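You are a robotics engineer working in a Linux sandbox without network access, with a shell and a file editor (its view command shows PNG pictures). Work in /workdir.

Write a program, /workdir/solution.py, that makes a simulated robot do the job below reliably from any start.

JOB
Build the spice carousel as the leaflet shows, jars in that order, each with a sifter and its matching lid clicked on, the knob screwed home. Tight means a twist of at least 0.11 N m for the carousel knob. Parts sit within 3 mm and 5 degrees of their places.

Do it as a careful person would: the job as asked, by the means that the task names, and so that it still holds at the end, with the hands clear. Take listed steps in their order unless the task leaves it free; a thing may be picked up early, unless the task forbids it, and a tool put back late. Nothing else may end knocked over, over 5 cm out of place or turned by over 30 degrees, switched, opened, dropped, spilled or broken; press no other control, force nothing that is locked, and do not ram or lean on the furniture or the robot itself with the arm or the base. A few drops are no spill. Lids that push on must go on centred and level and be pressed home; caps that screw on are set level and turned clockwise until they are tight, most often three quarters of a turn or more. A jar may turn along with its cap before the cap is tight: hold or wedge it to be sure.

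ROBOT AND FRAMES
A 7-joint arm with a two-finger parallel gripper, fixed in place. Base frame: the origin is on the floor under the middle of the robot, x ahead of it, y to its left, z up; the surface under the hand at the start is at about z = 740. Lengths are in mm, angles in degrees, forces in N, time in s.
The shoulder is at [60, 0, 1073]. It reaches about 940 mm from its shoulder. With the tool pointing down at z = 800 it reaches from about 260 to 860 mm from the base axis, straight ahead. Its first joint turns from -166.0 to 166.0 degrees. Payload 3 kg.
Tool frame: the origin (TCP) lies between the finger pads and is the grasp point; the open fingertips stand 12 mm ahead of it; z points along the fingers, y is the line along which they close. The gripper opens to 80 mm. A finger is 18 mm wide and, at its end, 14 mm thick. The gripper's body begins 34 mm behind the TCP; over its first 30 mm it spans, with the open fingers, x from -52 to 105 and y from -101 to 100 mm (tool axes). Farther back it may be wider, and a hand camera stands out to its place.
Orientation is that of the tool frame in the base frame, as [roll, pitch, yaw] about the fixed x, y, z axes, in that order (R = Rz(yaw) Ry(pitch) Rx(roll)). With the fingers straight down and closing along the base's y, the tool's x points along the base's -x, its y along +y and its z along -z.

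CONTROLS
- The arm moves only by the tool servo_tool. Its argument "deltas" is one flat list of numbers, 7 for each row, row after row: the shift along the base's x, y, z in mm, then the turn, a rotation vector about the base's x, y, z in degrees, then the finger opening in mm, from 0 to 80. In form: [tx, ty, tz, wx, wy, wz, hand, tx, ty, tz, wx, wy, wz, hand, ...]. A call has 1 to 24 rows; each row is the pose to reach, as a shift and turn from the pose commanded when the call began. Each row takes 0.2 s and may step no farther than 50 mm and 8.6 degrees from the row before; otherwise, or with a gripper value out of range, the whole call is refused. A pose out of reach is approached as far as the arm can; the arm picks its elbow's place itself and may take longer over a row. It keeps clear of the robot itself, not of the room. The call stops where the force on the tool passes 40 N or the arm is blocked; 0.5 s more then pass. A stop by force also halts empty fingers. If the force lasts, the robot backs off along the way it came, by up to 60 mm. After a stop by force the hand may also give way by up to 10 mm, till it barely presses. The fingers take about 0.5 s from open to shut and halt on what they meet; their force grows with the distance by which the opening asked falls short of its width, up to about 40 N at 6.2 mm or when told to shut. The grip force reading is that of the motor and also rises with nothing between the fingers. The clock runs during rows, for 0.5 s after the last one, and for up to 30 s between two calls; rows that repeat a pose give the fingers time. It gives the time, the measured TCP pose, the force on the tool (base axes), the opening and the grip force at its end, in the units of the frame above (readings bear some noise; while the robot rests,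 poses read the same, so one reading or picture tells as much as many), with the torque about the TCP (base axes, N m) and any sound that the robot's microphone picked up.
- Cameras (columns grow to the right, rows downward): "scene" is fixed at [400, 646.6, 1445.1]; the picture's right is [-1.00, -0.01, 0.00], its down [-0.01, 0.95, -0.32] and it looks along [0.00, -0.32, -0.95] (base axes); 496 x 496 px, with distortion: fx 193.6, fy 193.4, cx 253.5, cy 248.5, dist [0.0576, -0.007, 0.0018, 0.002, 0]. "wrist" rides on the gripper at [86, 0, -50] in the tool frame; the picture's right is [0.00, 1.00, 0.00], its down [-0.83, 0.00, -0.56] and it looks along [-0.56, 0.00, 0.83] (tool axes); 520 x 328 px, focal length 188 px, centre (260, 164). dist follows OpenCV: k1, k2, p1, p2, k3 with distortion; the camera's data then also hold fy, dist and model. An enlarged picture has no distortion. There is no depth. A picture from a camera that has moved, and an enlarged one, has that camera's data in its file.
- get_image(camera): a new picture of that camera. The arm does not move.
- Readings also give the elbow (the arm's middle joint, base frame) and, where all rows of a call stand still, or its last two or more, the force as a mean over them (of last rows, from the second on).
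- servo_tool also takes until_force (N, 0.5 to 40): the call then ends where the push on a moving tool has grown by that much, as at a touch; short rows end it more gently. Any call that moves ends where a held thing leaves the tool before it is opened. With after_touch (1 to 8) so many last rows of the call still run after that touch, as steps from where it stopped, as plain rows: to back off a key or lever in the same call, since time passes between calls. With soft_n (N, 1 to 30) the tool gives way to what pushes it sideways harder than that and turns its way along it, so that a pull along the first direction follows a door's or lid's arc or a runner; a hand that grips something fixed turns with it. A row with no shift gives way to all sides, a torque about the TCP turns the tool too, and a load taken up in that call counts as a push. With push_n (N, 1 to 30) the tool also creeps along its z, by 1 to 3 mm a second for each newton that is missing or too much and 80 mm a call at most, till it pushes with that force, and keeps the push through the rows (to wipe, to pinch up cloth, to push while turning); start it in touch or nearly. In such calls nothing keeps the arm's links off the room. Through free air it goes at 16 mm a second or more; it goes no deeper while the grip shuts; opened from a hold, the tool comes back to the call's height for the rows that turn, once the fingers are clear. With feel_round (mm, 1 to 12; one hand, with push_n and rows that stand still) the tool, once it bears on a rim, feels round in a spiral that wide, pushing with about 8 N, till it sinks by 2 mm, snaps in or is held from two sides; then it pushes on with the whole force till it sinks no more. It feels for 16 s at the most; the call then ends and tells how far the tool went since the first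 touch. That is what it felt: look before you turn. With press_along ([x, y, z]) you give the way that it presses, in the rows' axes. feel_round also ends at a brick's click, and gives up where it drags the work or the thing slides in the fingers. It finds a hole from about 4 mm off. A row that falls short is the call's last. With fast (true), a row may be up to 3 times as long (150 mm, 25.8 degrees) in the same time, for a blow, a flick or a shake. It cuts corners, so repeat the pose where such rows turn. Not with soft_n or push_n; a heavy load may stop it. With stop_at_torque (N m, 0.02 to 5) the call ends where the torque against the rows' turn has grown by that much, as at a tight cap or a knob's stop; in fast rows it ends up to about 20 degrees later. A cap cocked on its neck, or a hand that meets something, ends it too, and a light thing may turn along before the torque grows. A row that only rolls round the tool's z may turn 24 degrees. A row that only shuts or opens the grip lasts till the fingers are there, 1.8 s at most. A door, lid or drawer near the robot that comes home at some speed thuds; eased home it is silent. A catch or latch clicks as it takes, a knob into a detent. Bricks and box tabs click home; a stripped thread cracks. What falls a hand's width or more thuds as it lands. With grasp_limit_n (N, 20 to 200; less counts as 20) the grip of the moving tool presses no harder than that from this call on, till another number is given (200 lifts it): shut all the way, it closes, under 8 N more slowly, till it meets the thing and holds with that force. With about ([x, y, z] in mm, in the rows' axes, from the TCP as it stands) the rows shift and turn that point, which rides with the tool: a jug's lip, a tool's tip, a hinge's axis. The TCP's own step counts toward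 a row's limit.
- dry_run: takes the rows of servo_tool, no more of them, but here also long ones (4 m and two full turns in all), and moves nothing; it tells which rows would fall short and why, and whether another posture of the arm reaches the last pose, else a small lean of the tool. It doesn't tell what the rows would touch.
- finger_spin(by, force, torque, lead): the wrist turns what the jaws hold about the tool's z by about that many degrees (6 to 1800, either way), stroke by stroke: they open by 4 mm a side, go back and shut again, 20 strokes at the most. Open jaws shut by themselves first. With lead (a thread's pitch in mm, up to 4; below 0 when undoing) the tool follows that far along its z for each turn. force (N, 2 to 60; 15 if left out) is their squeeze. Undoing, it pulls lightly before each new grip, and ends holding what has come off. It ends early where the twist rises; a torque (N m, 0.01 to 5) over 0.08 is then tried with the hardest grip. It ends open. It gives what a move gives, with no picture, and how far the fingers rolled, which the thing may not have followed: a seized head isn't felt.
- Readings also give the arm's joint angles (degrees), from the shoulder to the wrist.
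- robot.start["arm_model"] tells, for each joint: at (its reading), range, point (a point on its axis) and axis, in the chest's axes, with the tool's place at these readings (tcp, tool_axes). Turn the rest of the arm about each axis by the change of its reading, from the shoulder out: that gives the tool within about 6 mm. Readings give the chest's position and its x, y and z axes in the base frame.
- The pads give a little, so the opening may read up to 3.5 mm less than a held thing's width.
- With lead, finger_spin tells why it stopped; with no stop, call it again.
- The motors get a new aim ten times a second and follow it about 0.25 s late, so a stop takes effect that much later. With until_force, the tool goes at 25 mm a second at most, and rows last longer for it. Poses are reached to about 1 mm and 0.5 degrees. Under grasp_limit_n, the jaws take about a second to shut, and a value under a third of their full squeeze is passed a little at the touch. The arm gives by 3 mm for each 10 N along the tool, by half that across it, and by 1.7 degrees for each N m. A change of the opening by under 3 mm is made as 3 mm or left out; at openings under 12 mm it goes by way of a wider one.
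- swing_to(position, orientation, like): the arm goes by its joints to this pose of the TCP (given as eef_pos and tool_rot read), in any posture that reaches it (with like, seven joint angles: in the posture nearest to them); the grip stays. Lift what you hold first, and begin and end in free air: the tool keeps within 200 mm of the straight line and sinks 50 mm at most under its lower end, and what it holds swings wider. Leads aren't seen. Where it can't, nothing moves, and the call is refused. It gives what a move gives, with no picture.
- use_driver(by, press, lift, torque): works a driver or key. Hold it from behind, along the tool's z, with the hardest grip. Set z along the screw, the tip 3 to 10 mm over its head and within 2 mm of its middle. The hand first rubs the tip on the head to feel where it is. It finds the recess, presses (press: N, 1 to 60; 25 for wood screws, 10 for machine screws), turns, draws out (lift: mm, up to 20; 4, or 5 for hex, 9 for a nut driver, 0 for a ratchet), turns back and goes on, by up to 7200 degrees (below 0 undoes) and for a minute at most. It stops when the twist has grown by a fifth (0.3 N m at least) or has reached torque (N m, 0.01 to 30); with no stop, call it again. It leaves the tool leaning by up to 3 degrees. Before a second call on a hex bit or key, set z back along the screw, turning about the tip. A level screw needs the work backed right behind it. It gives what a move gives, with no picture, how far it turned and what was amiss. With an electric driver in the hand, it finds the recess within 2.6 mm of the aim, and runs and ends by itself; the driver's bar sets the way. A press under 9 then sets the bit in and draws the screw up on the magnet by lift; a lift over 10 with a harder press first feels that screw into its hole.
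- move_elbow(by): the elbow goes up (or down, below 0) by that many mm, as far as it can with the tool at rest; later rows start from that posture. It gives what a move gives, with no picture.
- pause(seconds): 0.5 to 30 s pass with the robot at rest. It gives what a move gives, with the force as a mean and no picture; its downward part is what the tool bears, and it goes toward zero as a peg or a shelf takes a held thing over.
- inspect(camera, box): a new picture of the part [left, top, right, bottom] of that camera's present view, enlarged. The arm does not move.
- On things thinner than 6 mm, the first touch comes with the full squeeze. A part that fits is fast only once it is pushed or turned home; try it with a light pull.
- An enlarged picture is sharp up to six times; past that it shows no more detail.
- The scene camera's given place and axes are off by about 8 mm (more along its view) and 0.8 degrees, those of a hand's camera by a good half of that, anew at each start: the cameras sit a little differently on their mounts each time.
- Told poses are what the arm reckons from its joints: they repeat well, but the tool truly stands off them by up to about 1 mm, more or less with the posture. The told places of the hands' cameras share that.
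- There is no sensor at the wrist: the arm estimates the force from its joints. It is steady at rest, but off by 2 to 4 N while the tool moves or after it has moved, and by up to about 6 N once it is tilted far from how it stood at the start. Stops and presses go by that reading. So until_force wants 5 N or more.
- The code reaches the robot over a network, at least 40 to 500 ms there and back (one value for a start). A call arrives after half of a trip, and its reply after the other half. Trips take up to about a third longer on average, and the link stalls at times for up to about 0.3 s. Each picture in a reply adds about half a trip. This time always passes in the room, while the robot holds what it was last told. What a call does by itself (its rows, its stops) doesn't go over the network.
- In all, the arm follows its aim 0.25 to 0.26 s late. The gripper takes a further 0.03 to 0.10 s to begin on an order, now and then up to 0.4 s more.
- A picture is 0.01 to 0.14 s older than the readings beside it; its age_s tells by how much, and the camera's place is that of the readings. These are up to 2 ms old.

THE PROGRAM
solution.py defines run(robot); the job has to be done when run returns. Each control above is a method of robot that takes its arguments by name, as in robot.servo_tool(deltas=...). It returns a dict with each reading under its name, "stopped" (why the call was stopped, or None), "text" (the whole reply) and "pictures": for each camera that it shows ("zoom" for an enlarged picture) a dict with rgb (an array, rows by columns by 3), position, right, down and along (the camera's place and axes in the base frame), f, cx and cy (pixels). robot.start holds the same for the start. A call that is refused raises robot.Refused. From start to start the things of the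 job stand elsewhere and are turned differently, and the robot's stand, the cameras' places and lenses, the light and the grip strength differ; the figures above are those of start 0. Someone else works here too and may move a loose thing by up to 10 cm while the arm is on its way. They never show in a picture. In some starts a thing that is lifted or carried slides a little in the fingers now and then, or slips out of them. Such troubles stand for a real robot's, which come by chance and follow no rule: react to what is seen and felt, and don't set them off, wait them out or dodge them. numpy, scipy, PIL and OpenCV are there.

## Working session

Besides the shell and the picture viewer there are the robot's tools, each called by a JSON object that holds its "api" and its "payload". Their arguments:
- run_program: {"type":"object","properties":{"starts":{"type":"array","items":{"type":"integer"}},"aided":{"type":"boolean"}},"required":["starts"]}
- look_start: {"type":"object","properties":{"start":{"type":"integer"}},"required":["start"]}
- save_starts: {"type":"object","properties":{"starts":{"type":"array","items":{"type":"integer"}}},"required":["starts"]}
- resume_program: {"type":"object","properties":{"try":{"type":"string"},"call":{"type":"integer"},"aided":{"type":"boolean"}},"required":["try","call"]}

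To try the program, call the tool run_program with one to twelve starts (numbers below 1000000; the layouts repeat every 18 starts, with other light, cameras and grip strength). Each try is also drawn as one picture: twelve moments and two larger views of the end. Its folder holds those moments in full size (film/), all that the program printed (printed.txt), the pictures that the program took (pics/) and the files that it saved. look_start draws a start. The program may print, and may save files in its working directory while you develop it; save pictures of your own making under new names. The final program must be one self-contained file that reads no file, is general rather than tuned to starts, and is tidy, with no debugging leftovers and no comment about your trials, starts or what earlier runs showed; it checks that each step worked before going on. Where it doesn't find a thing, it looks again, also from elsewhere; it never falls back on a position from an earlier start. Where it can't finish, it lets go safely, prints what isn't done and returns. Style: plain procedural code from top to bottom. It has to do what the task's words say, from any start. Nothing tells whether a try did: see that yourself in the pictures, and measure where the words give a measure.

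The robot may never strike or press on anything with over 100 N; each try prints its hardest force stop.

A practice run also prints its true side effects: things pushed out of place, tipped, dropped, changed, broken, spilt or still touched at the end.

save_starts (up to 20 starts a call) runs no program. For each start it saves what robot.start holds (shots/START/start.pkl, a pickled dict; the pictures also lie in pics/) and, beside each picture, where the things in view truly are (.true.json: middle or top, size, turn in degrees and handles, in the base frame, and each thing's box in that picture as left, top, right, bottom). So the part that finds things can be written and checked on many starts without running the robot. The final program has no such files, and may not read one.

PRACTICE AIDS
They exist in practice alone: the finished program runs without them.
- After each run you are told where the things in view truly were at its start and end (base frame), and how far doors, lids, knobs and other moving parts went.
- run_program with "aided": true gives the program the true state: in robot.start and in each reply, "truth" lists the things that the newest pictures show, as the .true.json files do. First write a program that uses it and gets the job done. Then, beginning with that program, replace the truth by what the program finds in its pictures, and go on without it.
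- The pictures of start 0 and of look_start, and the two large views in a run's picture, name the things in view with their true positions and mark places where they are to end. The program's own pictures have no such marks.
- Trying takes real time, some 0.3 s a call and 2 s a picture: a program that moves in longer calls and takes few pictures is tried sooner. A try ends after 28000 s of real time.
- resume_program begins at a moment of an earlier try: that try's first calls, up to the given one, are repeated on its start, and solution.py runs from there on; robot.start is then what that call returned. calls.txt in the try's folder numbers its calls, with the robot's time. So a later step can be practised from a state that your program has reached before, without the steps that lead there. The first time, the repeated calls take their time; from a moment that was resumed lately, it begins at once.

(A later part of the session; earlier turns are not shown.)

```bash
cd /workdir && ls && wc -l core.py devlog.py && sed -n 1,330p core.py
```

```text
cal1.npy
core.py
core_v1.py
core_v2.py
d1.py
d10.py
d2.py
d3.py
d4.py
d5.py
d6.py
d7.py
d8.py
d9.py
dev.py
devlog.py
e1.py
e2.py
e3.py
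e4.py
e5.py
e6.py
e7.py
e8.py
e9.py
ed.py
exp1.py
exp2.py
exp3.py
exp4.py
exp5.py
f1.py
f2.py
find.py
g.py
g2.py
h1.py
h2.py
h3.py
h4.py
h5.py
h6.py
k1.py
k10.py
k2.py
k3.py
k4.py
k5.py
k6.py
k7.py
k8.py
k9.py
leaf.json
lib.py
lids.json
main.py
meas.py
meas2.py
meas3.py
mk2.sh
mkresume.py
model.py
mont.py
o1.txt
o2.txt
off.py
off2.py
pics
pix.py
runs
s1.py
s2.py
shots
solution.py
st.py
start0
t1.py
t2.py
truth.py
v
work.py
x1.py
x2.py
x2a.py
x3.py
x4.py
x4a.py
 1201 core.py
   68 devlog.py
 1269 total
"""Builds the spice carousel: glide ring, deck, jars, sifters, lids, column, collar and knob."""
import cv2
import numpy as np
from scipy.optimize import least_squares
from scipy.spatial.transform import Rotation

TABLE = 740.0
SHOULDER = np.array([60.0, 0.0, 1073.0])
UP = np.array([0.0, 0.0, 1.0])
CLEAR = TABLE + 200
FINGERTIP = 12.0

# The leaflet's steps. Seen from above, the spices follow each other counter-clockwise.
SPICES = ("sage", "paprika", "turmeric", "garlic", "pepper")
STEPS = ["ring", "deck", *(f"{spice} {shape}" for shape in ("jar", "sifter", "lid") for spice in SPICES),
         "column", "collar", "knob"]
LEAFLET_WIDTH, LEAFLET_LENGTH, LEAFLET_SLOPE = 420.0, 330.0, 60.0

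# Every part is round: (radius, height above its foot) in mm. "hulls" are convex profiles, top to
# bottom, whose outline shows. "rims" are circles that show; those that tell top from bottom count twice.
SHAPES = {
    "base": dict(rims=[], hulls=[[(82.5, 18), (85, 15.5), (85, 4)], [(3, 181.5), (4, 180), (4, 18)]]),
    "rod": dict(rims=[(3, 181.5)], hulls=[[(3, 181.5), (4, 180), (4, 166)]]),
    "ring": dict(rims=[(5.3, 10), (26, 10)], hulls=[[(26, 10), (26, 0)]]),
    "plate": dict(rims=[(4.2, 42), (14, 42)], hulls=[[(89, 8), (89, 2.5)]]),
    "pocket": dict(rims=[(23.5, 20.1), (26.3, 20.1)], hulls=[]),
    "jar": dict(rims=[(19.2, 60), (18.3, 78.2), (15.4, 77.5), (21.9, 68), (18.5, 68.3)],
                hulls=[[(22, 67), (22, 0)], [(19.2, 60), (19.2, 4)]]),
    "sifter": dict(rims=[(1.6, 15), (17.4, 15), *[(11.8, 0)] * 2],
                   hulls=[[(17.4, 15), (18.5, 13.6), (18.5, 6.5)], [(15, 6.5), (15, 0)]]),
    "lid": dict(rims=[(22.2, 22), *[(19.7, 0)] * 2], hulls=[[(22.3, 22), (22.3, 0)]]),
    "column": dict(rims=[(5.3, 88), (13.9, 88)], hulls=[[(13.9, 88), (13.9, 0)]]),
    "collar": dict(rims=[(5.3, 9), (18, 9)], hulls=[[(18, 9), (18, 0)]]),
    "knob": dict(rims=[(4.2, 0)] * 2,
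                 hulls=[[(10, 34), (16, 30.7), (19, 27), (19, 13.6), (16.2, 12)], [(10, 12), (10, 0)]]),
}
POCKET_CIRCLE = 58.0
# The tilts at which a part may come to rest after a fall, and the circles that a jar then shows.
FALLEN = dict(ring=(90,), jar=(90, 180), sifter=(62, 90, 180), lid=(90, 180), column=(90,), collar=(90,), knob=(57, 90, 180))
FALLEN_JAR_RIMS = [(19.2, 4), (19.2, 60), (18.3, 78.2)]
RADIUS = dict(base=85, rod=4, pocket=26.3, ring=26, deck=89, jar=22, sifter=18.5, lid=22.3, column=14, collar=18, knob=19)
HEIGHT = dict(base=181.5, rod=181.5, pocket=20, ring=10, deck=42, jar=78, sifter=15, lid=22, column=88, collar=9, knob=34)

# The circle (radius, height) by which a shape is first noticed from above.
MARK = dict(base=(84, 17), deck=(89, 7), ring=(26, 9), jar=(19.2, 59), sifter=(18.5, 14), lid=(22.3, 21),
            column=(14, 87), collar=(18, 8), knob=(19, 25))
# A part's top beside the table, as log ratios: brightness, red to green, green to blue, and its
# middle to the rest of it. Brass mirrors the light in any colour.
TINT = {
    "ring": (np.nan, -0.05, -0.1, -0.8), "sifter": (0.5, -0.1, -0.1, -0.1), "column": (-0.3, 0.15, 0.05, -0.8),
    "collar": (np.nan, np.nan, np.nan, -0.8), "knob": (-0.3, 0.15, 0.05, -0.1),
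    "sage jar": (-0.25, -0.3, 0.35, 0), "paprika jar": (-0.4, 0.8, 0.1, 0), "turmeric jar": (0, 0.2, 0.95, 0),
    "garlic jar": (0.45, 0, 0.05, 0), "pepper jar": (-0.6, 0, -0.05, 0),
    "sage lid": (-0.25, -0.5, 0.35, 0), "paprika lid": (-0.25, 0.9, 0, 0), "turmeric lid": (0.1, 0.05, 1.15, 0),
    "garlic lid": (0.65, -0.05, -0.05, 0), "pepper lid": (-0.5, -0.05, -0.1, 0),
}
# The share of a part's edges that must show: to end a search, to count in one, and where it is expected.
SURE_MATCH, GOOD_MATCH, FAIR_MATCH = 0.62, 0.35, 0.27

# The width between the pads, the grasp point's height above the foot, and the hand's lean. A
# leaning hand doesn't wedge thin walls in its pads, and lets the rod pass between palm and camera.
WIDTH = dict(ring=52, deck=28, jar=44, sifter=37, lid=44.6, column=28, collar=36, knob=38)
HOLD = dict(ring=13, deck=36, jar=58, sifter=18, lid=17, column=82, collar=13, knob=22)
LEAN = dict(ring=38, deck=38, jar=25, sifter=25, lid=25, column=25, collar=25, knob=0)
LOWEST_ON_ROD = TABLE + 93.5

# The height of each part's foot in the carousel, and what the part goes onto if not the rod.
SEAT = dict(rod=0, ring=18, deck=28, pocket=28, jar=36, sifter=107.5, lid=104, column=70, collar=158, knob=167.5)
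ONTO = dict(jar="pocket", sifter="jar", lid="sifter")
THREAD_LENGTH, THREAD_PITCH, KNOB_TORQUE = 8.0, 1.25, 0.2

arm = {}
room = {}
things = {}


class Trouble(Exception):
    """A step didn't work."""


def shape_of(name):
    return name.split()[-1]


def heading(point):
    return np.degrees(np.arctan2(point[1] - SHOULDER[1], point[0] - SHOULDER[0]))


def reach(point):
    return apart(point, SHOULDER)


def apart(one, other):
    return np.hypot(one[0] - other[0], one[1] - other[1])


def level(angle):
    return np.array([np.cos(np.radians(angle)), np.sin(np.radians(angle)), 0.0])


def at_height(point, z):
    return np.array([point[0], point[1], z], float)


def polar(angle, radius, z):
    return at_height(SHOULDER + radius * level(angle), z)


def circle(count):
    return np.array([level(angle) for angle in np.arange(count) * 360 / count])


def attitude(yaw, lean):
    """Tool axes with the camera looking toward yaw; a positive lean swings the camera side up."""
    return Rotation.from_euler("yz", [lean, yaw], degrees=True).as_matrix() @ np.diag([-1.0, 1.0, -1.0])


def upright(foot, spin=0.0):
    """A pose is the foot's x, y, z, the tilt about x and y, and the spin about the part's own axis."""
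    return np.array([*foot, 0.0, 0.0, spin])


def resting(shape, spot, tilt, direction):
    """The pose of a part on the table with its middle over a spot and its top tilted toward a direction."""
    if not tilt:
        return upright(at_height(spot, TABLE))
    sine, cosine = np.sin(np.radians(tilt)), np.cos(np.radians(tilt))
    lowest = min(z * cosine - r * abs(sine) for r, z in np.vstack([*SHAPES[shape]["hulls"], SHAPES[shape]["rims"]]))
    foot = at_height(spot, TABLE - lowest) - level(direction) * sine * HEIGHT[shape] / 2
    return np.r_[foot, tilt * level(direction + 90)[:2], 0]


def tilt_of(pose):
    return np.hypot(pose[3], pose[4])


def direction_of(pose):
    return np.degrees(np.arctan2(-pose[3], pose[4]))


def turn_of(pose):
    return (Rotation.from_rotvec([pose[3], pose[4], 0], degrees=True)
            * Rotation.from_euler("z", pose[5], degrees=True)).as_matrix()


def on_axis(pose, height):
    return pose[:3] + turn_of(pose)[:, 2] * height


def hoops(shape, pose, margin=0.0):
    """Points round a part's foot and top, on a cylinder that holds it."""
    ring = circle(12) * (RADIUS[shape] + margin)
    return pose[:3] + np.vstack([ring + UP * 160 * (shape == "rod"), ring + UP * HEIGHT[shape]]) @ turn_of(pose).T


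# ---------------------------------------------------------------- choosing a posture

def linkage(angles):
    """The joints' points and axes and the tool's place and axes at these joint angles."""
    model = arm["model"]
    turn, offset, points, axes = np.eye(3), np.array(arm["reply"]["chest position"], float), [], []
    for point, axis, change in zip(model["point"], model["axis"], np.radians(angles - model["at"])):
        points.append(turn @ point + offset)
        axes.append(turn @ axis)
        step = cv2.Rodrigues(axes[-1] * change)[0]
        turn, offset = step @ turn, step @ (offset - points[-1]) + points[-1]
    return np.array(points), np.array(axes), turn @ model["tcp"] + offset, turn @ np.transpose(model["tool_axes"])


def posture(tcp, yaw, lean):
    """The linkage that reaches a pose with the elbow up and no joint near its end, or None."""
    angles = np.array([heading(tcp), 20.0, 0.0, 115.0, 0.0, 45.0, heading(tcp) - yaw])
    goal = attitude(yaw, lean)
    low, high = np.transpose(arm["model"]["range"])
    for _ in range(40):
        points, axes, place, tool = linkage(angles)
        miss = np.r_[tcp - place, 300 * cv2.Rodrigues(goal @ tool.T)[0].ravel()]
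        if np.linalg.norm(miss) < 0.5:
            inside = (angles > low + 5).all() and (angles < high - 5).all() and angles[3] > 33 and abs(angles[4]) < 115
            return (points, axes) if inside else None
        jacobian = np.hstack([np.cross(axes, place - points), 300 * axes]).T
        change = np.degrees(np.linalg.solve(jacobian.T @ jacobian + 30 * np.eye(7), jacobian.T @ miss))
        angles += change / max(1.0, np.abs(change).max() / 15)
    return None


def block(xs, ys, zs, radius=0.0):
    return np.array([(x, y, z, radius) for x in xs for y in ys for z in zs], float)


def hand_balls(tcp, yaw, lean, opening):
    """The fingers, palm, camera and wrist as balls (x, y, z, radius), too close together for the rod to pass."""
    gap, palm = opening / 2, np.linspace(-93, 93, 14)
    balls = np.vstack([
        block((-9, 0, 9), (-gap - 14, -gap, gap, gap + 14), (-8, FINGERTIP)),
        block((-10, 0, 10), (-gap - 26, gap + 26), (-28,)),
        block((-11, 0, 11), palm, (-44,), 9),
        block((-12, 12), palm, (-60, -76), 11),
        block((-15, 15), palm, (-94, -112), 12),
        block((-44, -32), (-9, 9), (-57, -73, -89), 9),
        block((35, 50, 65, 80), (0,), (-84,), 10),
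        *(block((x,), (-11, 0, 11), (z,), 5) for x, z in ((80, -71), (91, -65), (101, -60), (109, -71), (117, -82))),
        block((0,), (0,), (-150, -205), 50),
        block((0,), (-65, 65), (-150,), 35)])
    balls[:, :3] = balls[:, :3] @ attitude(yaw, lean).T + tcp
    return balls


def least_height(lean):
    """How far the leaning hand reaches below the tool's point."""
    balls = hand_balls(np.zeros(3), 0, lean, 0)
    return float((balls[:, 3] - balls[:, 2]).max())


def forearm_balls(points, axes):
    line = np.linspace(points[4], points[3], 10)
    centres = np.vstack([line[:5] + side * axes[5] for side in (-75, 0, 75)] + [line[5:]])
    return np.column_stack([centres, np.full(len(centres), 57.0)])


def posts_of(*without):
    """The known things as upright posts (x, y, radius, top)."""
    posts = []
    for name, pose in things.items():
        shape = shape_of(name)
        tiers = dict(base=[(85, 18), (4, 181.5)], deck=[(89, 20), (14, 42)]).get(shape, [(RADIUS[shape], HEIGHT[shape])])
        if name in without:
            continue
        if tilt_of(pose):
            top = hoops(shape, pose)[:, 2].max()
            posts += [(*on_axis(pose, z)[:2], RADIUS[shape], top) for z in np.linspace(0, HEIGHT[shape], 4)]
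        else:
            posts += [(pose[0], pose[1], radius, pose[2] + z) for radius, z in tiers]
    return np.reshape(posts, (-1, 4))


def leaflet_axes(facing):
    """Across the leaflet, up its slope, and out of its face."""
    slope = level(facing) * np.cos(np.radians(LEAFLET_SLOPE)) + UP * np.sin(np.radians(LEAFLET_SLOPE))
    return np.array([level(facing + 90), slope, np.cross(slope, level(facing + 90))])


def clearance(balls, posts):
    """The least gap between balls and posts or the leaflet."""
    aside = np.linalg.norm(balls[:, None, :2] - posts[:, :2], axis=2) - posts[:, 2]
    above = balls[:, 2:3] - posts[:, 3]
    gaps = np.hypot(np.maximum(aside, 0), np.maximum(above, 0)) + np.minimum(np.maximum(aside, above), 0)
    gaps = gaps.min(1, initial=np.inf)
    if room["leaflet"]:
        foot, axes = room["leaflet"]
        across, up, front = axes @ (balls[:, :3] - foot).T
        out = np.array([np.abs(across) - LEAFLET_WIDTH / 2, up - LEAFLET_LENGTH, front]) - 5
        gaps = np.minimum(gaps, np.linalg.norm(np.maximum(out, 0), axis=0) + np.minimum(out.max(0), 0))
    return float((gaps - balls[:, 3]).min())


def choose_yaw(point, lean, opening, posts, aside=0.0, beyond=0.0, enough=18.0, only=None):
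    """The yaw that keeps hand and forearm clear at a point, or aside of it along the jaws. Gives gap and yaw.

    The arm must also reach high above that place, and high above a place that far beyond it. The
    forearm's gap counts for less, since the arm picks its elbow's place itself.
    """
    options = []
    turns = np.arange(-105, 203, 7.5) if only is None else np.array([(only - heading(point) + 130) % 360 - 130])
    for yaw in heading(point) + turns:
        tcp = point + aside * level(yaw + 90)
        gap = min(clearance(hand_balls(tcp, yaw, lean, opening), posts), enough)
        options.append((gap - 0.005 * abs(yaw - arm["yaw"]), gap, yaw, tcp))
    best = -10.0, -np.inf, None
    for worth, gap, yaw, tcp in sorted(options, key=lambda option: -option[0]):
        if worth <= best[0]:
            break
        links, high = posture(tcp, yaw, lean), at_height(tcp, max(CLEAR + 70, tcp[2]))
        if links and all(posture(high + far * level(yaw), yaw, lean) for far in {0.0, beyond}):
            loss = max(0.0, gap - clearance(forearm_balls(*links), posts) / 3)
            if worth - loss > best[0]:
                best = worth - loss, gap - loss, yaw
    return best[1:]


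# ---------------------------------------------------------------- moving

def take(reply):
    """Keeps the readings of a reply."""
    axes = Rotation.from_euler("xyz", reply["tool_rot"], degrees=True).as_matrix()
    tcp = np.array(reply["eef_pos"], float)
    turn = (np.degrees(np.arctan2(-axes[0, 1], axes[1, 1])) - heading(tcp) + 135) % 360 - 135
    yaw = heading(tcp) + turn
    arm.update(reply=reply, tcp=tcp, axes=axes, yaw=yaw, lean=-np.degrees(np.arcsin(axes[:, 2] @ level(yaw))))
    arm["snapped"] = arm["snapped"] or "snap" in reply["text"]
    return reply


def between(start, goal):
    """Poses (tcp, yaw, lean) from start to goal, swinging round the shoulder."""
    a, b = (np.array([heading(p), reach(p), p[2], yaw, lean]) for p, yaw, lean in (start, goal))
    change = np.abs(b - a)
    length = np.linalg.norm([np.radians(change[0]) * max(a[1], b[1]), change[1], change[2]])
    count = int(np.ceil(max(length / 42, np.hypot(change[3], change[4]) / 7.8)))
    return [(polar(*c[:3]), c[3], c[4]) for c in np.linspace(a, b, count + 1)[1:]]


def follow(robot, *goals):
    """Moves through free air along poses."""
    poses, last = [], (arm["tcp"], arm["yaw"], arm["lean"])
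    for goal in goals:
        poses += between(last, goal)
        last = goal
    poses.append(last)
    for first in range(0, len(poses), 22):
        chunk, rows = poses[first:first + 22], []
        for tcp, yaw, lean in chunk:
            turn = Rotation.from_matrix(attitude(yaw, lean) @ arm["axes"].T).as_rotvec(degrees=True)
            rows += [*(tcp - arm["tcp"]), *turn, arm["grip"]]
        reply = take(robot.servo_tool(deltas=[float(v) for v in rows]))
        if reply["stopped"] or np.linalg.norm(arm["tcp"] - chunk[-1][0]) > 12:
            raise Trouble(f"the move ended early ({reply['stopped'] or 'out of reach'})")


def travel(robot, tcp, yaw, lean):
    """Goes up, across above everything on the table and clear of the leaflet, and down."""
    z = CLEAR + max(15, np.linalg.norm(foot_offset()) if arm["load"] else 0)
    first = at_height(arm["tcp"], max(z, arm["tcp"][2])), arm["yaw"], arm["lean"]
    last = at_height(tcp, max(z, tcp[2])), yaw, lean
    inward = []
    if not all(posture(*pose) and clearance(hand_balls(*pose, 80), np.zeros((0, 4))) > 40 for pose in between(first, last)):
        inward = [(polar(heading(p), np.clip(reach(p), 480, 640), p[2]), turn, np.clip(slant, 0, 38))
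                  for p, turn, slant in (first, last)]
    follow(robot, first, *inward, last)
    if abs(arm["reply"]["joint angles"][2]) > 25:
```

```bash
cd /workdir && sed -n 330,780p core.py
```

```text
    if abs(arm["reply"]["joint angles"][2]) > 25:
        take(robot.move_elbow(by=150))
    if np.linalg.norm(tcp - arm["tcp"]) > 2:
        follow(robot, (tcp, yaw, lean))


def shift(robot, by, step=40.0, rest=1, **options):
    """A straight move from where the tool is."""
    count = int(np.clip(np.ceil(np.linalg.norm(by) / step), 1, 24 - rest))
    parts = [*np.linspace(0, 1, count + 1)[1:], *[1.0] * rest]
    rows = [float(v) for part in parts for v in (*(by * part), 0, 0, 0, arm["grip"])]
    return take(robot.servo_tool(deltas=rows, **options))


def touch_down(robot, z, step=2.0, force=7):
    """Lowers the tool to height z or until it bears on something. Gives how far it stays above z."""
    shift(robot, UP * (z - arm["tcp"][2]), step, until_force=force)
    return arm["tcp"][2] - z


def rise(robot):
    shift(robot, UP * max(CLEAR + 15 - arm["tcp"][2], 40), step=30)


def set_grip(robot, opening):
    arm["grip"] = float(opening)
    shift(robot, np.zeros(3), rest=2)


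# ---------------------------------------------------------------- seeing

def make_view(picture, distance=np.inf):
    """A picture with its edges: for each pixel the doubled angle of the edge, as long as the edge is distinct."""
    blur = np.clip(0.45 * picture["f"] / distance, 0.9, 1.8)
    smooth = cv2.GaussianBlur(np.sqrt(picture["rgb"].astype(np.float32)), (0, 0), blur)
    gx, gy = (cv2.Sobel(smooth, cv2.CV_32F, *order, scale=0.125) for order in ((1, 0), (0, 1)))
    xx, yy, xy = (gx * gx).sum(2), (gy * gy).sum(2), (gx * gy).sum(2)
    noise = max(float(np.percentile(xx + yy, 30)), 1.6e-4 / blur ** 2)
    axes = Rotation.from_matrix(np.column_stack([picture[key] for key in ("right", "down", "along")])).as_matrix()
    return dict(rgb=picture["rgb"], smooth=smooth, grain=np.sqrt(noise),
                field=np.dstack([xx - yy, 2 * xy]) / (xx + yy + 12 * noise)[..., None],
                place=np.array(picture["position"], float), axes=axes, f=picture["f"],
                centre=np.array([picture["cx"], picture["cy"]]), size=np.array(picture["rgb"].shape[1::-1]),
                tcp=arm["tcp"], tool=arm["axes"], opening=arm["reply"]["opening"])


def camera_of(view, error=None):
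    """Place, axes and focal length, corrected by the error of the camera's mount."""
    error = arm["camera error"] if error is None else error
    axes = view["axes"] @ Rotation.from_rotvec(error[3:6], degrees=True).as_matrix()
    return view["place"] + view["axes"] @ error[:3], axes, view["f"] * (1 + error[6] / 100)


def project(view, points, error=None):
    place, axes, f = camera_of(view, error)
    local = (points - place) @ axes
    return view["centre"] + f * local[..., :2] / np.maximum(local[..., 2:], 1.0)


def sample(image, pixels):
    grid = (pixels - 0.5).astype(np.float32)
    rows = grid.reshape(-1, grid.shape[-2], 2)
    values = cv2.remap(image, rows, None, cv2.INTER_LINEAR, borderMode=cv2.BORDER_REPLICATE)
    return values.reshape(*grid.shape[:-1], -1)


def in_frame(view, pixels):
    return ((pixels > 3) & (pixels < view["size"] - 3)).all(-1)


def in_sight(view, points):
    """Which points lie in the picture and not behind a finger."""
    seen = in_frame(view, project(view, points))
    eye = (camera_of(view)[0] - view["tcp"]) @ view["tool"]
    rays = (points - view["tcp"]) @ view["tool"] - eye
    for side in (-10.0, 0.0, 10.0):
        part = (side - eye[0]) / np.where(np.abs(rays[..., 0]) > 1e-3, rays[..., 0], 1e-3)
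        hit = eye + part[..., None] * rays
        out = np.abs(hit[..., 1]) - view["opening"] / 2 - np.clip(-hit[..., 2] - 12, 0, 12) * 0.5
        seen &= ~((part > 0) & (part < 1.1) & (hit[..., 2] < 13) & (out > -1.5) & (out < 24))
    return seen


def enlarge(robot, box, distance=np.inf):
    return make_view(robot.inspect(camera="wrist", box=[float(v) for v in box])["pictures"]["zoom"], distance)


def look(robot, shape, pose, margin):
    """A picture of the hand's camera, enlarged on a part and a margin round it."""
    points = hoops(shape, pose, margin)
    points = np.vstack([points, points + turn_of(pose)[:, 2] * 3, points - turn_of(pose)[:, 2] * 3])
    lens, size = arm["lens"], arm["lens"]["size"]
    eye = arm["tcp"] + arm["axes"] @ lens["place"]
    pixels = project(dict(lens, place=eye, axes=arm["axes"] @ lens["axes"]), points)
    low, high = np.clip(pixels.min(0), 0, size), np.clip(pixels.max(0), 0, size)
    half = np.clip(((high - low) / size).max(), 1 / 6, 1) * size / 2
    if half[0] > 0.48 * size[0]:
        return make_view(robot.get_image(camera="wrist")["pictures"]["wrist"])
    middle = np.clip((low + high) / 2, half, size - half)
    return enlarge(robot, [*(middle - half), *(middle + half)], np.linalg.norm(points.mean(0) - eye))


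def hidden(shape, points, eye):
    """Which points of a part lie behind its own body, in its own frame. Of a jar, only the spice hides anything."""
    rays = (eye - points) / np.linalg.norm(eye - points, axis=1)[:, None]
    path = points[:, None] + rays[:, None] * np.arange(1.0, 30.0)[:, None]
    behind = np.zeros(len(points), bool)
    for hull in SHAPES[shape]["hulls"][dict(jar=1, base=2).get(shape, 0):]:
        radii, heights = np.transpose(hull[::-1])
        behind |= (np.linalg.norm(path[..., :2], axis=2) < np.interp(path[..., 2], heights, radii, 0, 0) - 0.6).any(1)
    return behind


def outline(shape, eye, fallen=False):
    """Points and tangents of the edges that a part shows to an eye, in its own frame; the deck with its load."""
    if shape == "deck":
        middles = [("plate", np.zeros(3))]
        for spice, middle in zip(SPICES, POCKET_CIRCLE * circle(5)):
            top = shape_of((["pocket"] + [name for name in room["mounted"] if spice in name])[-1])
            middles.append((top, middle + UP * (SEAT[top] - SEAT["deck"])))
        pieces = [(middle, *outline(piece, eye - middle)) for piece, middle in middles]
        return np.vstack([middle + points for middle, points, _ in pieces]), np.vstack([piece[2] for piece in pieces])
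    points, tangents = [], []
    for r, z in FALLEN_JAR_RIMS if fallen and shape == "jar" else SHAPES[shape]["rims"]:
        ring = circle(int(12 + 1.5 * r))
        points.append(r * ring + UP * z)
        tangents.append(np.cross(UP, ring))
    for hull in SHAPES[shape]["hulls"]:
        steps = np.diff(hull, axis=0)
        normals = np.vstack([(0, 1), np.column_stack([-steps[:, 1], steps[:, 0]]), (0, -1)])
        for k, (r, z) in enumerate(hull):
            ring = circle(int(20 + 1.5 * r))
            ray = eye - r * ring - UP * z
            above, below = ((ray * (n[0] * ring + n[1] * UP)).sum(1) > 0 for n in normals[k:k + 2])
            points.append((r * ring + UP * z)[above != below])
            tangents.append(np.cross(UP, ring)[above != below])
        for (r, z), (dr, dz), n in zip(hull, steps, normals[1:]):
            cosine = (n[0] * r - n[1] * (eye[2] - z)) / (n[0] * np.hypot(*eye[:2]) + 1e-9)
            if abs(cosine) < 1:
                slant = np.hypot(*eye[:2]) / np.linalg.norm(eye - UP * z)
                count = int(np.clip(np.hypot(dr, dz) * slant / 2, 1, 16))
                parts = (np.arange(count)[:, None] + 0.5) / count
                for sign in (-1, 1):
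                    out = level(np.degrees(np.arctan2(eye[1], eye[0]) + sign * np.arccos(cosine)))
                    points.append((r + parts * dr) * out + (z + parts * dz) * UP)
                    tangents.append(np.tile(dr * out + dz * UP, (count, 1)) / np.hypot(dr, dz))
    shown = ~hidden(shape, np.vstack(points), eye)
    return np.vstack(points)[shown], np.vstack(tangents)[shown]


def normals_of(view, points, tangents):
    along = project(view, points + 0.1 * tangents) - project(view, points)
    return along[:, ::-1] * (1, -1) / (np.linalg.norm(along, axis=1)[:, None] + 1e-9)


def edges_of(view, shape, pose):
    """The part's edge points in sight: in its own frame, in the picture, and their normals there."""
    turn = turn_of(pose)
    own, tangents = outline(shape, (camera_of(view)[0] - pose[:3]) @ turn, tilt_of(pose) > 40)
    points = own @ turn.T + pose[:3]
    seen = in_sight(view, points)
    return own[seen], project(view, points)[seen], normals_of(view, points, tangents @ turn.T)[seen]


def agreement(view, pixels, normals):
    """For each point, from -1 to 1: is there an edge that runs the expected way?"""
    doubled = np.stack([normals[..., 0] ** 2 - normals[..., 1] ** 2, 2 * normals[..., 0] * normals[..., 1]], -1)
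    return (sample(view["field"], pixels) * doubled).sum(-1) * in_frame(view, pixels)


def match(view, shape, pose):
    _, pixels, normals = edges_of(view, shape, pose)
    return float(agreement(view, pixels, normals).mean()) if len(pixels) > 12 else 0.0


def scan(view, shape, pose, span, step, directions=np.eye(3)[:2], every=1):
    """The best score among poses shifted on a grid, and that pose."""
    own, _, normals = (part[::every] for part in edges_of(view, shape, pose))
    if len(own) < 12:
        return 0.0, pose
    ticks = np.arange(-np.ceil(span / step), np.ceil(span / step) + 1) * step
    shifts = np.stack(np.meshgrid(ticks, ticks), -1).reshape(-1, 2) @ directions
    scores = agreement(view, project(view, own @ turn_of(pose).T + pose[:3] + shifts[:, None]), normals).mean(1)
    return float(scores.max()), pose + np.r_[shifts[scores.argmax()], 0, 0, 0]


def best_of(results):
    return max(results, key=lambda result: result[0])


def nearest_edges(view, shape, pose, window):
    """Pairs each edge point of the part with the strongest step across it."""
    own, pixels, normals = edges_of(view, shape, pose)
    if len(own) < 12:
        return own, pixels, normals, np.zeros(len(own))
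    offsets = np.arange(-window - 0.75, window + 0.76, 0.125)
    profile = sample(view["smooth"], pixels[:, None] + normals[:, None] * offsets[:, None])
    steps, offsets = np.linalg.norm(profile[:, 12:] - profile[:, :-12], axis=2) / 1.5, offsets[6:-6]
    strongest, peak = steps.max(1), offsets[steps.argmax(1)]
    near = np.clip(steps - 0.85 * strongest[:, None], 0, None) * (np.abs(offsets - peak[:, None]) < 1.5)
    found = pixels + normals * ((near * offsets).sum(1) / (near.sum(1) + 1e-9))[:, None]
    weights = strongest / (strongest + 5 * view["grain"]) * np.clip(agreement(view, found, normals), 0, 1)
    return own, found, normals, weights * (np.abs(peak) < window - 0.1)


def misses(view, pose, pairs, error=None):
    own, found, normals, weights = pairs
    return weights * ((project(view, own @ turn_of(pose).T + pose[:3], error) - found) * normals).sum(1)


def refine(view, shape, pose, slack, windows=(3, 2, 1.5)):
    """Fits the pose to the edges; slack says how far each of its numbers may be off. Gives score and pose."""
    ways = np.diag(np.array(slack, float))[np.array(slack) > 0]
    change = np.zeros(len(ways))
    for window in windows:
        pairs = nearest_edges(view, shape, pose + change @ ways, window)
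        change = least_squares(lambda c: np.r_[c, misses(view, pose + c @ ways, pairs)],
                               change, loss="soft_l1", f_scale=0.3, max_nfev=15).x
    return match(view, shape, pose + change @ ways), pose + change @ ways


def locate(view, shape, pose, span):
    """Finds a part whose height is known, within span of a guess. Gives score and pose."""
    pixel = np.linalg.norm(on_axis(pose, HEIGHT[shape]) - view["place"]) / view["f"]
    step = max(1.5 * pixel, span / 45)
    pose = scan(view, "plate" if shape == "deck" else shape, pose, span, step)[1]
    spins = np.arange(-36, 36, 1.5) if shape == "deck" else [0]
    pose = best_of(scan(view, shape, pose + upright(np.zeros(3), spin), 2 * step, 0.7 * pixel) for spin in spins)[1]
    play = 6 * (0 < tilt_of(pose) < 150)
    return refine(view, shape, pose, [20, 20, 0, play, play, 10 * (shape == "deck")])


def tone(view, points):
    """The usual colour at these points, in logs: brightness, red to green, green to blue."""
    red, green, blue = np.log(np.median(sample(view["rgb"], project(view, points)), axis=0) + 4.0)
    return np.array([(red + green + blue) / 3, red - green, green - blue])


def likeness(view, name, pose):
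    """From 0 to 1: are the colours at this pose those of the part, standing on the base's table?"""
    shape = shape_of(name)
    if shape in ("base", "deck"):
        return 1.0
    tint = np.array(TINT.get(name) or TINT[shape])
    top, middle = (tone(view, pose[:3] + UP * MARK[shape][1] + radius * circle(24)) for radius in (9, 2.5))
    table = tone(view, at_height(pose, TABLE) + (RADIUS[shape] + 22) * circle(24))
    if tilt_of(pose):
        top = tone(view, np.linspace(on_axis(pose, 6), on_axis(pose, MARK[shape][1] - 3), 12).repeat(2, 0) + 5 * circle(24))
        tint[[0, 3]] = np.nan
    off = np.r_[(top - table - tint[:3]) / ((0.5, 0.15, 0.2) + np.abs(tint[:3]) * (0, 0.4, 0.4)),
                (max(middle[0] - top[0], -0.8) - tint[3]) / 0.55, (table - room["table tone"])[1:] / 0.19]
    return 1 / (1 + np.nansum(off ** 4))


# ---------------------------------------------------------------- finding the parts

def overlook(robot, angle):
    """A view straight down on the table in this direction, with the fingers out of the picture."""
    arm["grip"] = 80.0
    travel(robot, polar(angle, 630, TABLE + 400) - attitude(angle + 90, 34) @ arm["lens"]["place"], angle + 90, 34)
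    return enlarge(robot, np.tile(arm["lens"]["size"], 2) * (0.177, 0.03, 0.823, 0.676))


def circle_scores(view, shape):
    """How well the shape's mark fits round each pixel of a view straight down."""
    radius, height = MARK[shape]
    size = radius * view["f"] / (view["place"][2] - TABLE - height)
    span = np.arange(-int(size) - 3, int(size) + 4)
    offsets = span[None, :] + 1j * span[:, None] + 1e-9
    band = np.exp(-0.5 * (np.abs(offsets) - size) ** 2)
    kernel = band * (offsets / np.abs(offsets)) ** 2 / band.sum()
    return sum(cv2.filter2D(view["field"][..., k], -1, part, borderType=cv2.BORDER_CONSTANT)
               for k, part in enumerate((kernel.real, kernel.imag)))


def is_free(pose, shape, names):
    """Is the pose clear of the known things, apart from those named?"""
    if tilt_of(pose):
        return clearance(np.array([[*on_axis(pose, HEIGHT[shape] / 2), 12]]), posts_of(*names)) > 0
    return clearance(np.array([[*pose[:3], RADIUS[shape]]]), posts_of(*names)) > -8


def candidates(views, shape):
    """Places on the table where the views agree on the shape's mark, the best first."""
    eyes = np.array([view["place"][:2] for view in views])
    xs, ys = (np.arange(low - 380, high + 380, 2.0) for low, high in zip(eyes.min(0), eyes.max(0)))
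    grid = np.stack([*np.meshgrid(xs, ys), np.full((len(ys), len(xs)), TABLE + MARK[shape][1])], -1)
    total, seen = 0.0, 0.4
    for view in views:
        pixels = project(view, grid)
        inside = in_frame(view, pixels)
        total, seen = total + inside * sample(circle_scores(view, shape), pixels)[..., 0], seen + inside
    scores = total / seen * (np.abs(np.linalg.norm(grid[..., :2] - SHOULDER[:2], axis=2) - 610) < 340)
    peaks = (scores == cv2.dilate(scores, np.ones((15, 15)))) & (scores > 0.15)
    return [upright(at_height(point, TABLE)) for point in grid[peaks][np.argsort(-scores[peaks])]]


def sightings(views, names):
    """Where the views seem to show these parts standing: (score, name, pose), the best first."""
    options = []
    for shape in sorted({shape_of(name) for name in names}):
        guesses = [guess for guess in candidates(views, shape) if is_free(guess, shape, names)]
        for guess in guesses[:4 if RADIUS[shape] > 50 else 45]:
            body = guess[:3] + np.vstack([circle(8) * RADIUS[shape] + UP * z for z in (0, MARK[shape][1])])
            whole = [view for view in views if in_frame(view, project(view, body)).mean() > 0.8]
            whole = sorted(whole, key=lambda view: apart(view["place"], guess))[:2]
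            if not whole:
                continue
            pose = locate(whole[0], shape, guess, 6)[1]
            fits = [(*scan(view, shape, pose, 3, 0.75), view) for view in whole]
            for name in [name for name in names if shape_of(name) == shape]:
                scores = [score * likeness(view, name, seen) for score, seen, view in fits]
                options.append(((max(scores) + np.mean(scores)) / 2, name, pose))
    return sorted(options, key=lambda option: -option[0])


def fallen_poses(shape, spot):
    return [resting(shape, spot, tilt, direction) for tilt in FALLEN.get(shape, ())
            for direction in (range(0, 360, 6) if tilt < 180 else [0])]


def suspects(view, name):
    """The likeliest few places of a part in a view straight down, whether it stands or has fallen over."""
    shape, angle = shape_of(name), heading(view["place"])
    tiles = [polar(angle, radius, TABLE) + side * level(angle + 90) for radius in range(375, 900, 120) for side in (-60, 60)]
    fits = [scan(view, shape, pose, 60, 2, every=3) for tile in tiles for pose in fallen_poses(shape, tile)]
    fits = sorted(fits, key=lambda fit: -fit[0])[:150]
    fits = [(score * likeness(view, name, pose), pose) for score, pose in fits if is_free(pose, shape, [name])]
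    fits += [(score, pose) for score, _, pose in sightings([view], [name])]
    spots = []
    for score, pose in sorted(fits, key=lambda fit: -fit[0]):
        middle = on_axis(pose, HEIGHT[shape] / 2)
        if score > 0.17 and all(apart(middle, spot) > 15 for spot in spots):
            spots.append(middle)
    return spots[:3]


def evidence(view, shape, pose):
    """How many of a pose's edge points really are edges.

    A knob's outline is nearly that of a ball: in doubt it stands upright, and upside down it shows its dark bore.
    """
    edges = (nearest_edges(view, shape, pose, 3)[3] - 0.15).sum()
    if shape == "knob" and tilt_of(pose) > 150:
        bore, neck = (tone(view, pose[:3] + radius * circle(24))[0] for radius in (2.5, 7))
        return edges + (20 if bore < neck - 0.4 else -20)
    return edges + (tilt_of(pose) == 0) * (18 if shape == "knob" else 5)


def examine(robot, name, spot):
    """Enlarges a spot and tries each way in which the part may rest there. Gives score and pose."""
    shape, pose = shape_of(name), upright(at_height(spot, TABLE))
    view = look(robot, shape, pose, 45 if shape in ("jar", "column") else 25)
    rough = [scan(view, shape, guess, 14, 0.7, every=2) for guess in fallen_poses(shape, spot)]
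    rough = [fit for fit in rough if tilt_of(fit[1]) > 150] + sorted(rough, key=lambda fit: -fit[0])[:12]
    fits = [locate(view, shape, pose, 14)] + [locate(view, shape, guess, 3) for _, guess in rough]
    score, pose = max(fits, key=lambda fit: evidence(view, shape, fit[1]))
    sight = np.linspace(on_axis(pose, HEIGHT[shape] / 2), view["place"], 50)
    unhidden = clearance(np.column_stack([sight, np.zeros(50)]), posts_of(name)) > 0
    return score * likeness(view, name, pose) * (unhidden and is_free(pose, shape, [name])), pose


def hunt(robot, name, first):
    """Looks for one part with enlarged pictures, ever farther from the first direction."""
    low, high = max(min(room["headings"]) - 30, -150), min(max(room["headings"]) + 30, 150)
    angles = [angle for angle in first + np.arange(-300, 301, 12) if low <= angle <= high]
    best = 0.0, None
    for angle in sorted(angles, key=lambda angle: abs(angle - first)):
        spots = suspects(overlook(robot, angle), name)
        best = best_of([best] + [examine(robot, name, spot) for spot in spots])
        if best[0] > SURE_MATCH - 0.2 * (shape_of(name) == "jar"):
            break
    if best[0] < GOOD_MATCH:
        raise Trouble(f"not found: {name}")
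    things[name] = best[1]


def find(robot, names, views):
    """Adds the parts to the known things. The best matches choose first; for the rest it looks anew."""
    options = sightings(views, names)
    for score, name, pose in options:
        if score > GOOD_MATCH and name not in things and is_free(pose, shape_of(name), []):
            things[name] = pose
    for name in [name for name in names if name not in things]:
        hints = [heading(pose) for _, other, pose in options if other == name and is_free(pose, shape_of(name), [])]
        hunt(robot, name, hints[0] if hints else np.mean(room["headings"]))


def look_into_lid(robot, name):
    """Tells the ends of a lid that lies on its side apart, by a look along its axis."""
    middle = on_axis(things[name], HEIGHT["lid"] / 2)
    for lean, turn in [(lean, turn) for lean in (0, -20) for turn in (0, 180)]:
        gap, yaw = choose_yaw(middle + UP * 110, lean, 80, posts_of(name), only=direction_of(things[name]) + turn)
        if gap > 5:
            travel(robot, middle + UP * 110, yaw, lean)
            score, pose = examine(robot, name, middle)
            if score > GOOD_MATCH:
                things[name] = pose
                return


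def find_again(robot, name):
    """Finds a part that has been moved or has fallen."""
    hunt(robot, name, heading(things[name]))
    if shape_of(name) == "lid" and 0 < tilt_of(things[name]) < 150:
        look_into_lid(robot, name)


def find_leaflet(robot):
    """Fits the frame lines of the leaflet that stands behind the base. Gives its lower edge's middle and its axes."""
    half = LEAFLET_WIDTH / 2
    lines = [(across, up, 1, 0) for up in (0, 96, 183) for across in np.linspace(-half, half, 24)]
    for across, low, high in ((-half, 0, 270), (half, 0, 270), (-102, 8, 183), (51, 8, 96), (0, 96, 183), (102, 96, 183)):
        lines += [(across, up, 0, 1) for up in np.arange(low + 4, high, 10)]
    lines = np.array(lines)
    for turn in (0, -18, 18):
        angle = heading(things["base"]) + turn
        travel(robot, polar(angle, 540, TABLE + 280), angle, 0)
        view = make_view(robot.get_image(camera="wrist")["pictures"]["wrist"])
        shifts = np.stack(np.meshgrid(np.arange(730, 980, 3), np.arange(-200, 201, 4)), -1).reshape(-1, 2)
        feet = at_height(SHOULDER, TABLE) + shifts @ [level(angle), level(angle + 90)]
        fits = []
        for facing in angle + np.arange(-36, 36.1, 1.5):
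            points, tangents = (part @ leaflet_axes(facing)[:2] for part in (lines[:, :2], lines[:, 2:]))
            normals = normals_of(view, points + feet.mean(0), tangents)
            scores = agreement(view, project(view, points + feet[:, None]), normals).mean(1)
            fits.append((scores.max(), feet[scores.argmax()], facing))
        score, foot, facing = best_of(fits)
        if score > 0.27:
            return foot, leaflet_axes(facing)
    raise Trouble("not found: leaflet")


def view_deck_all_round(robot):
    """Views of the deck from several sides and heights, each with the deck's pose in it."""
    deck, views = things["deck"], []
    for turn, lean, height in ((0, 15, 390), (-80, 0, 310), (80, 25, 290), (170, 35, 320), (170, 10, 390)):
        yaw = heading(deck) + turn
        for lean in (lean, lean - 10, lean - 20):
            eye = at_height(deck, TABLE + height) - level(yaw) * height * np.tan(np.radians(30 - lean))
            tcp = eye - attitude(yaw, lean) @ arm["lens"]["place"]
            tcp = polar(heading(tcp), np.clip(reach(tcp), 360, 700), max(tcp[2], CLEAR + 15))
            if posture(tcp, yaw, lean) and -110 < yaw - heading(tcp) < 200:
                travel(robot, tcp, yaw, lean)
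                view = look(robot, "deck", deck, 25)
                views.append((view, locate(view, "deck", deck, 22)[1]))
                break
    return views


def calibrate(robot):
```

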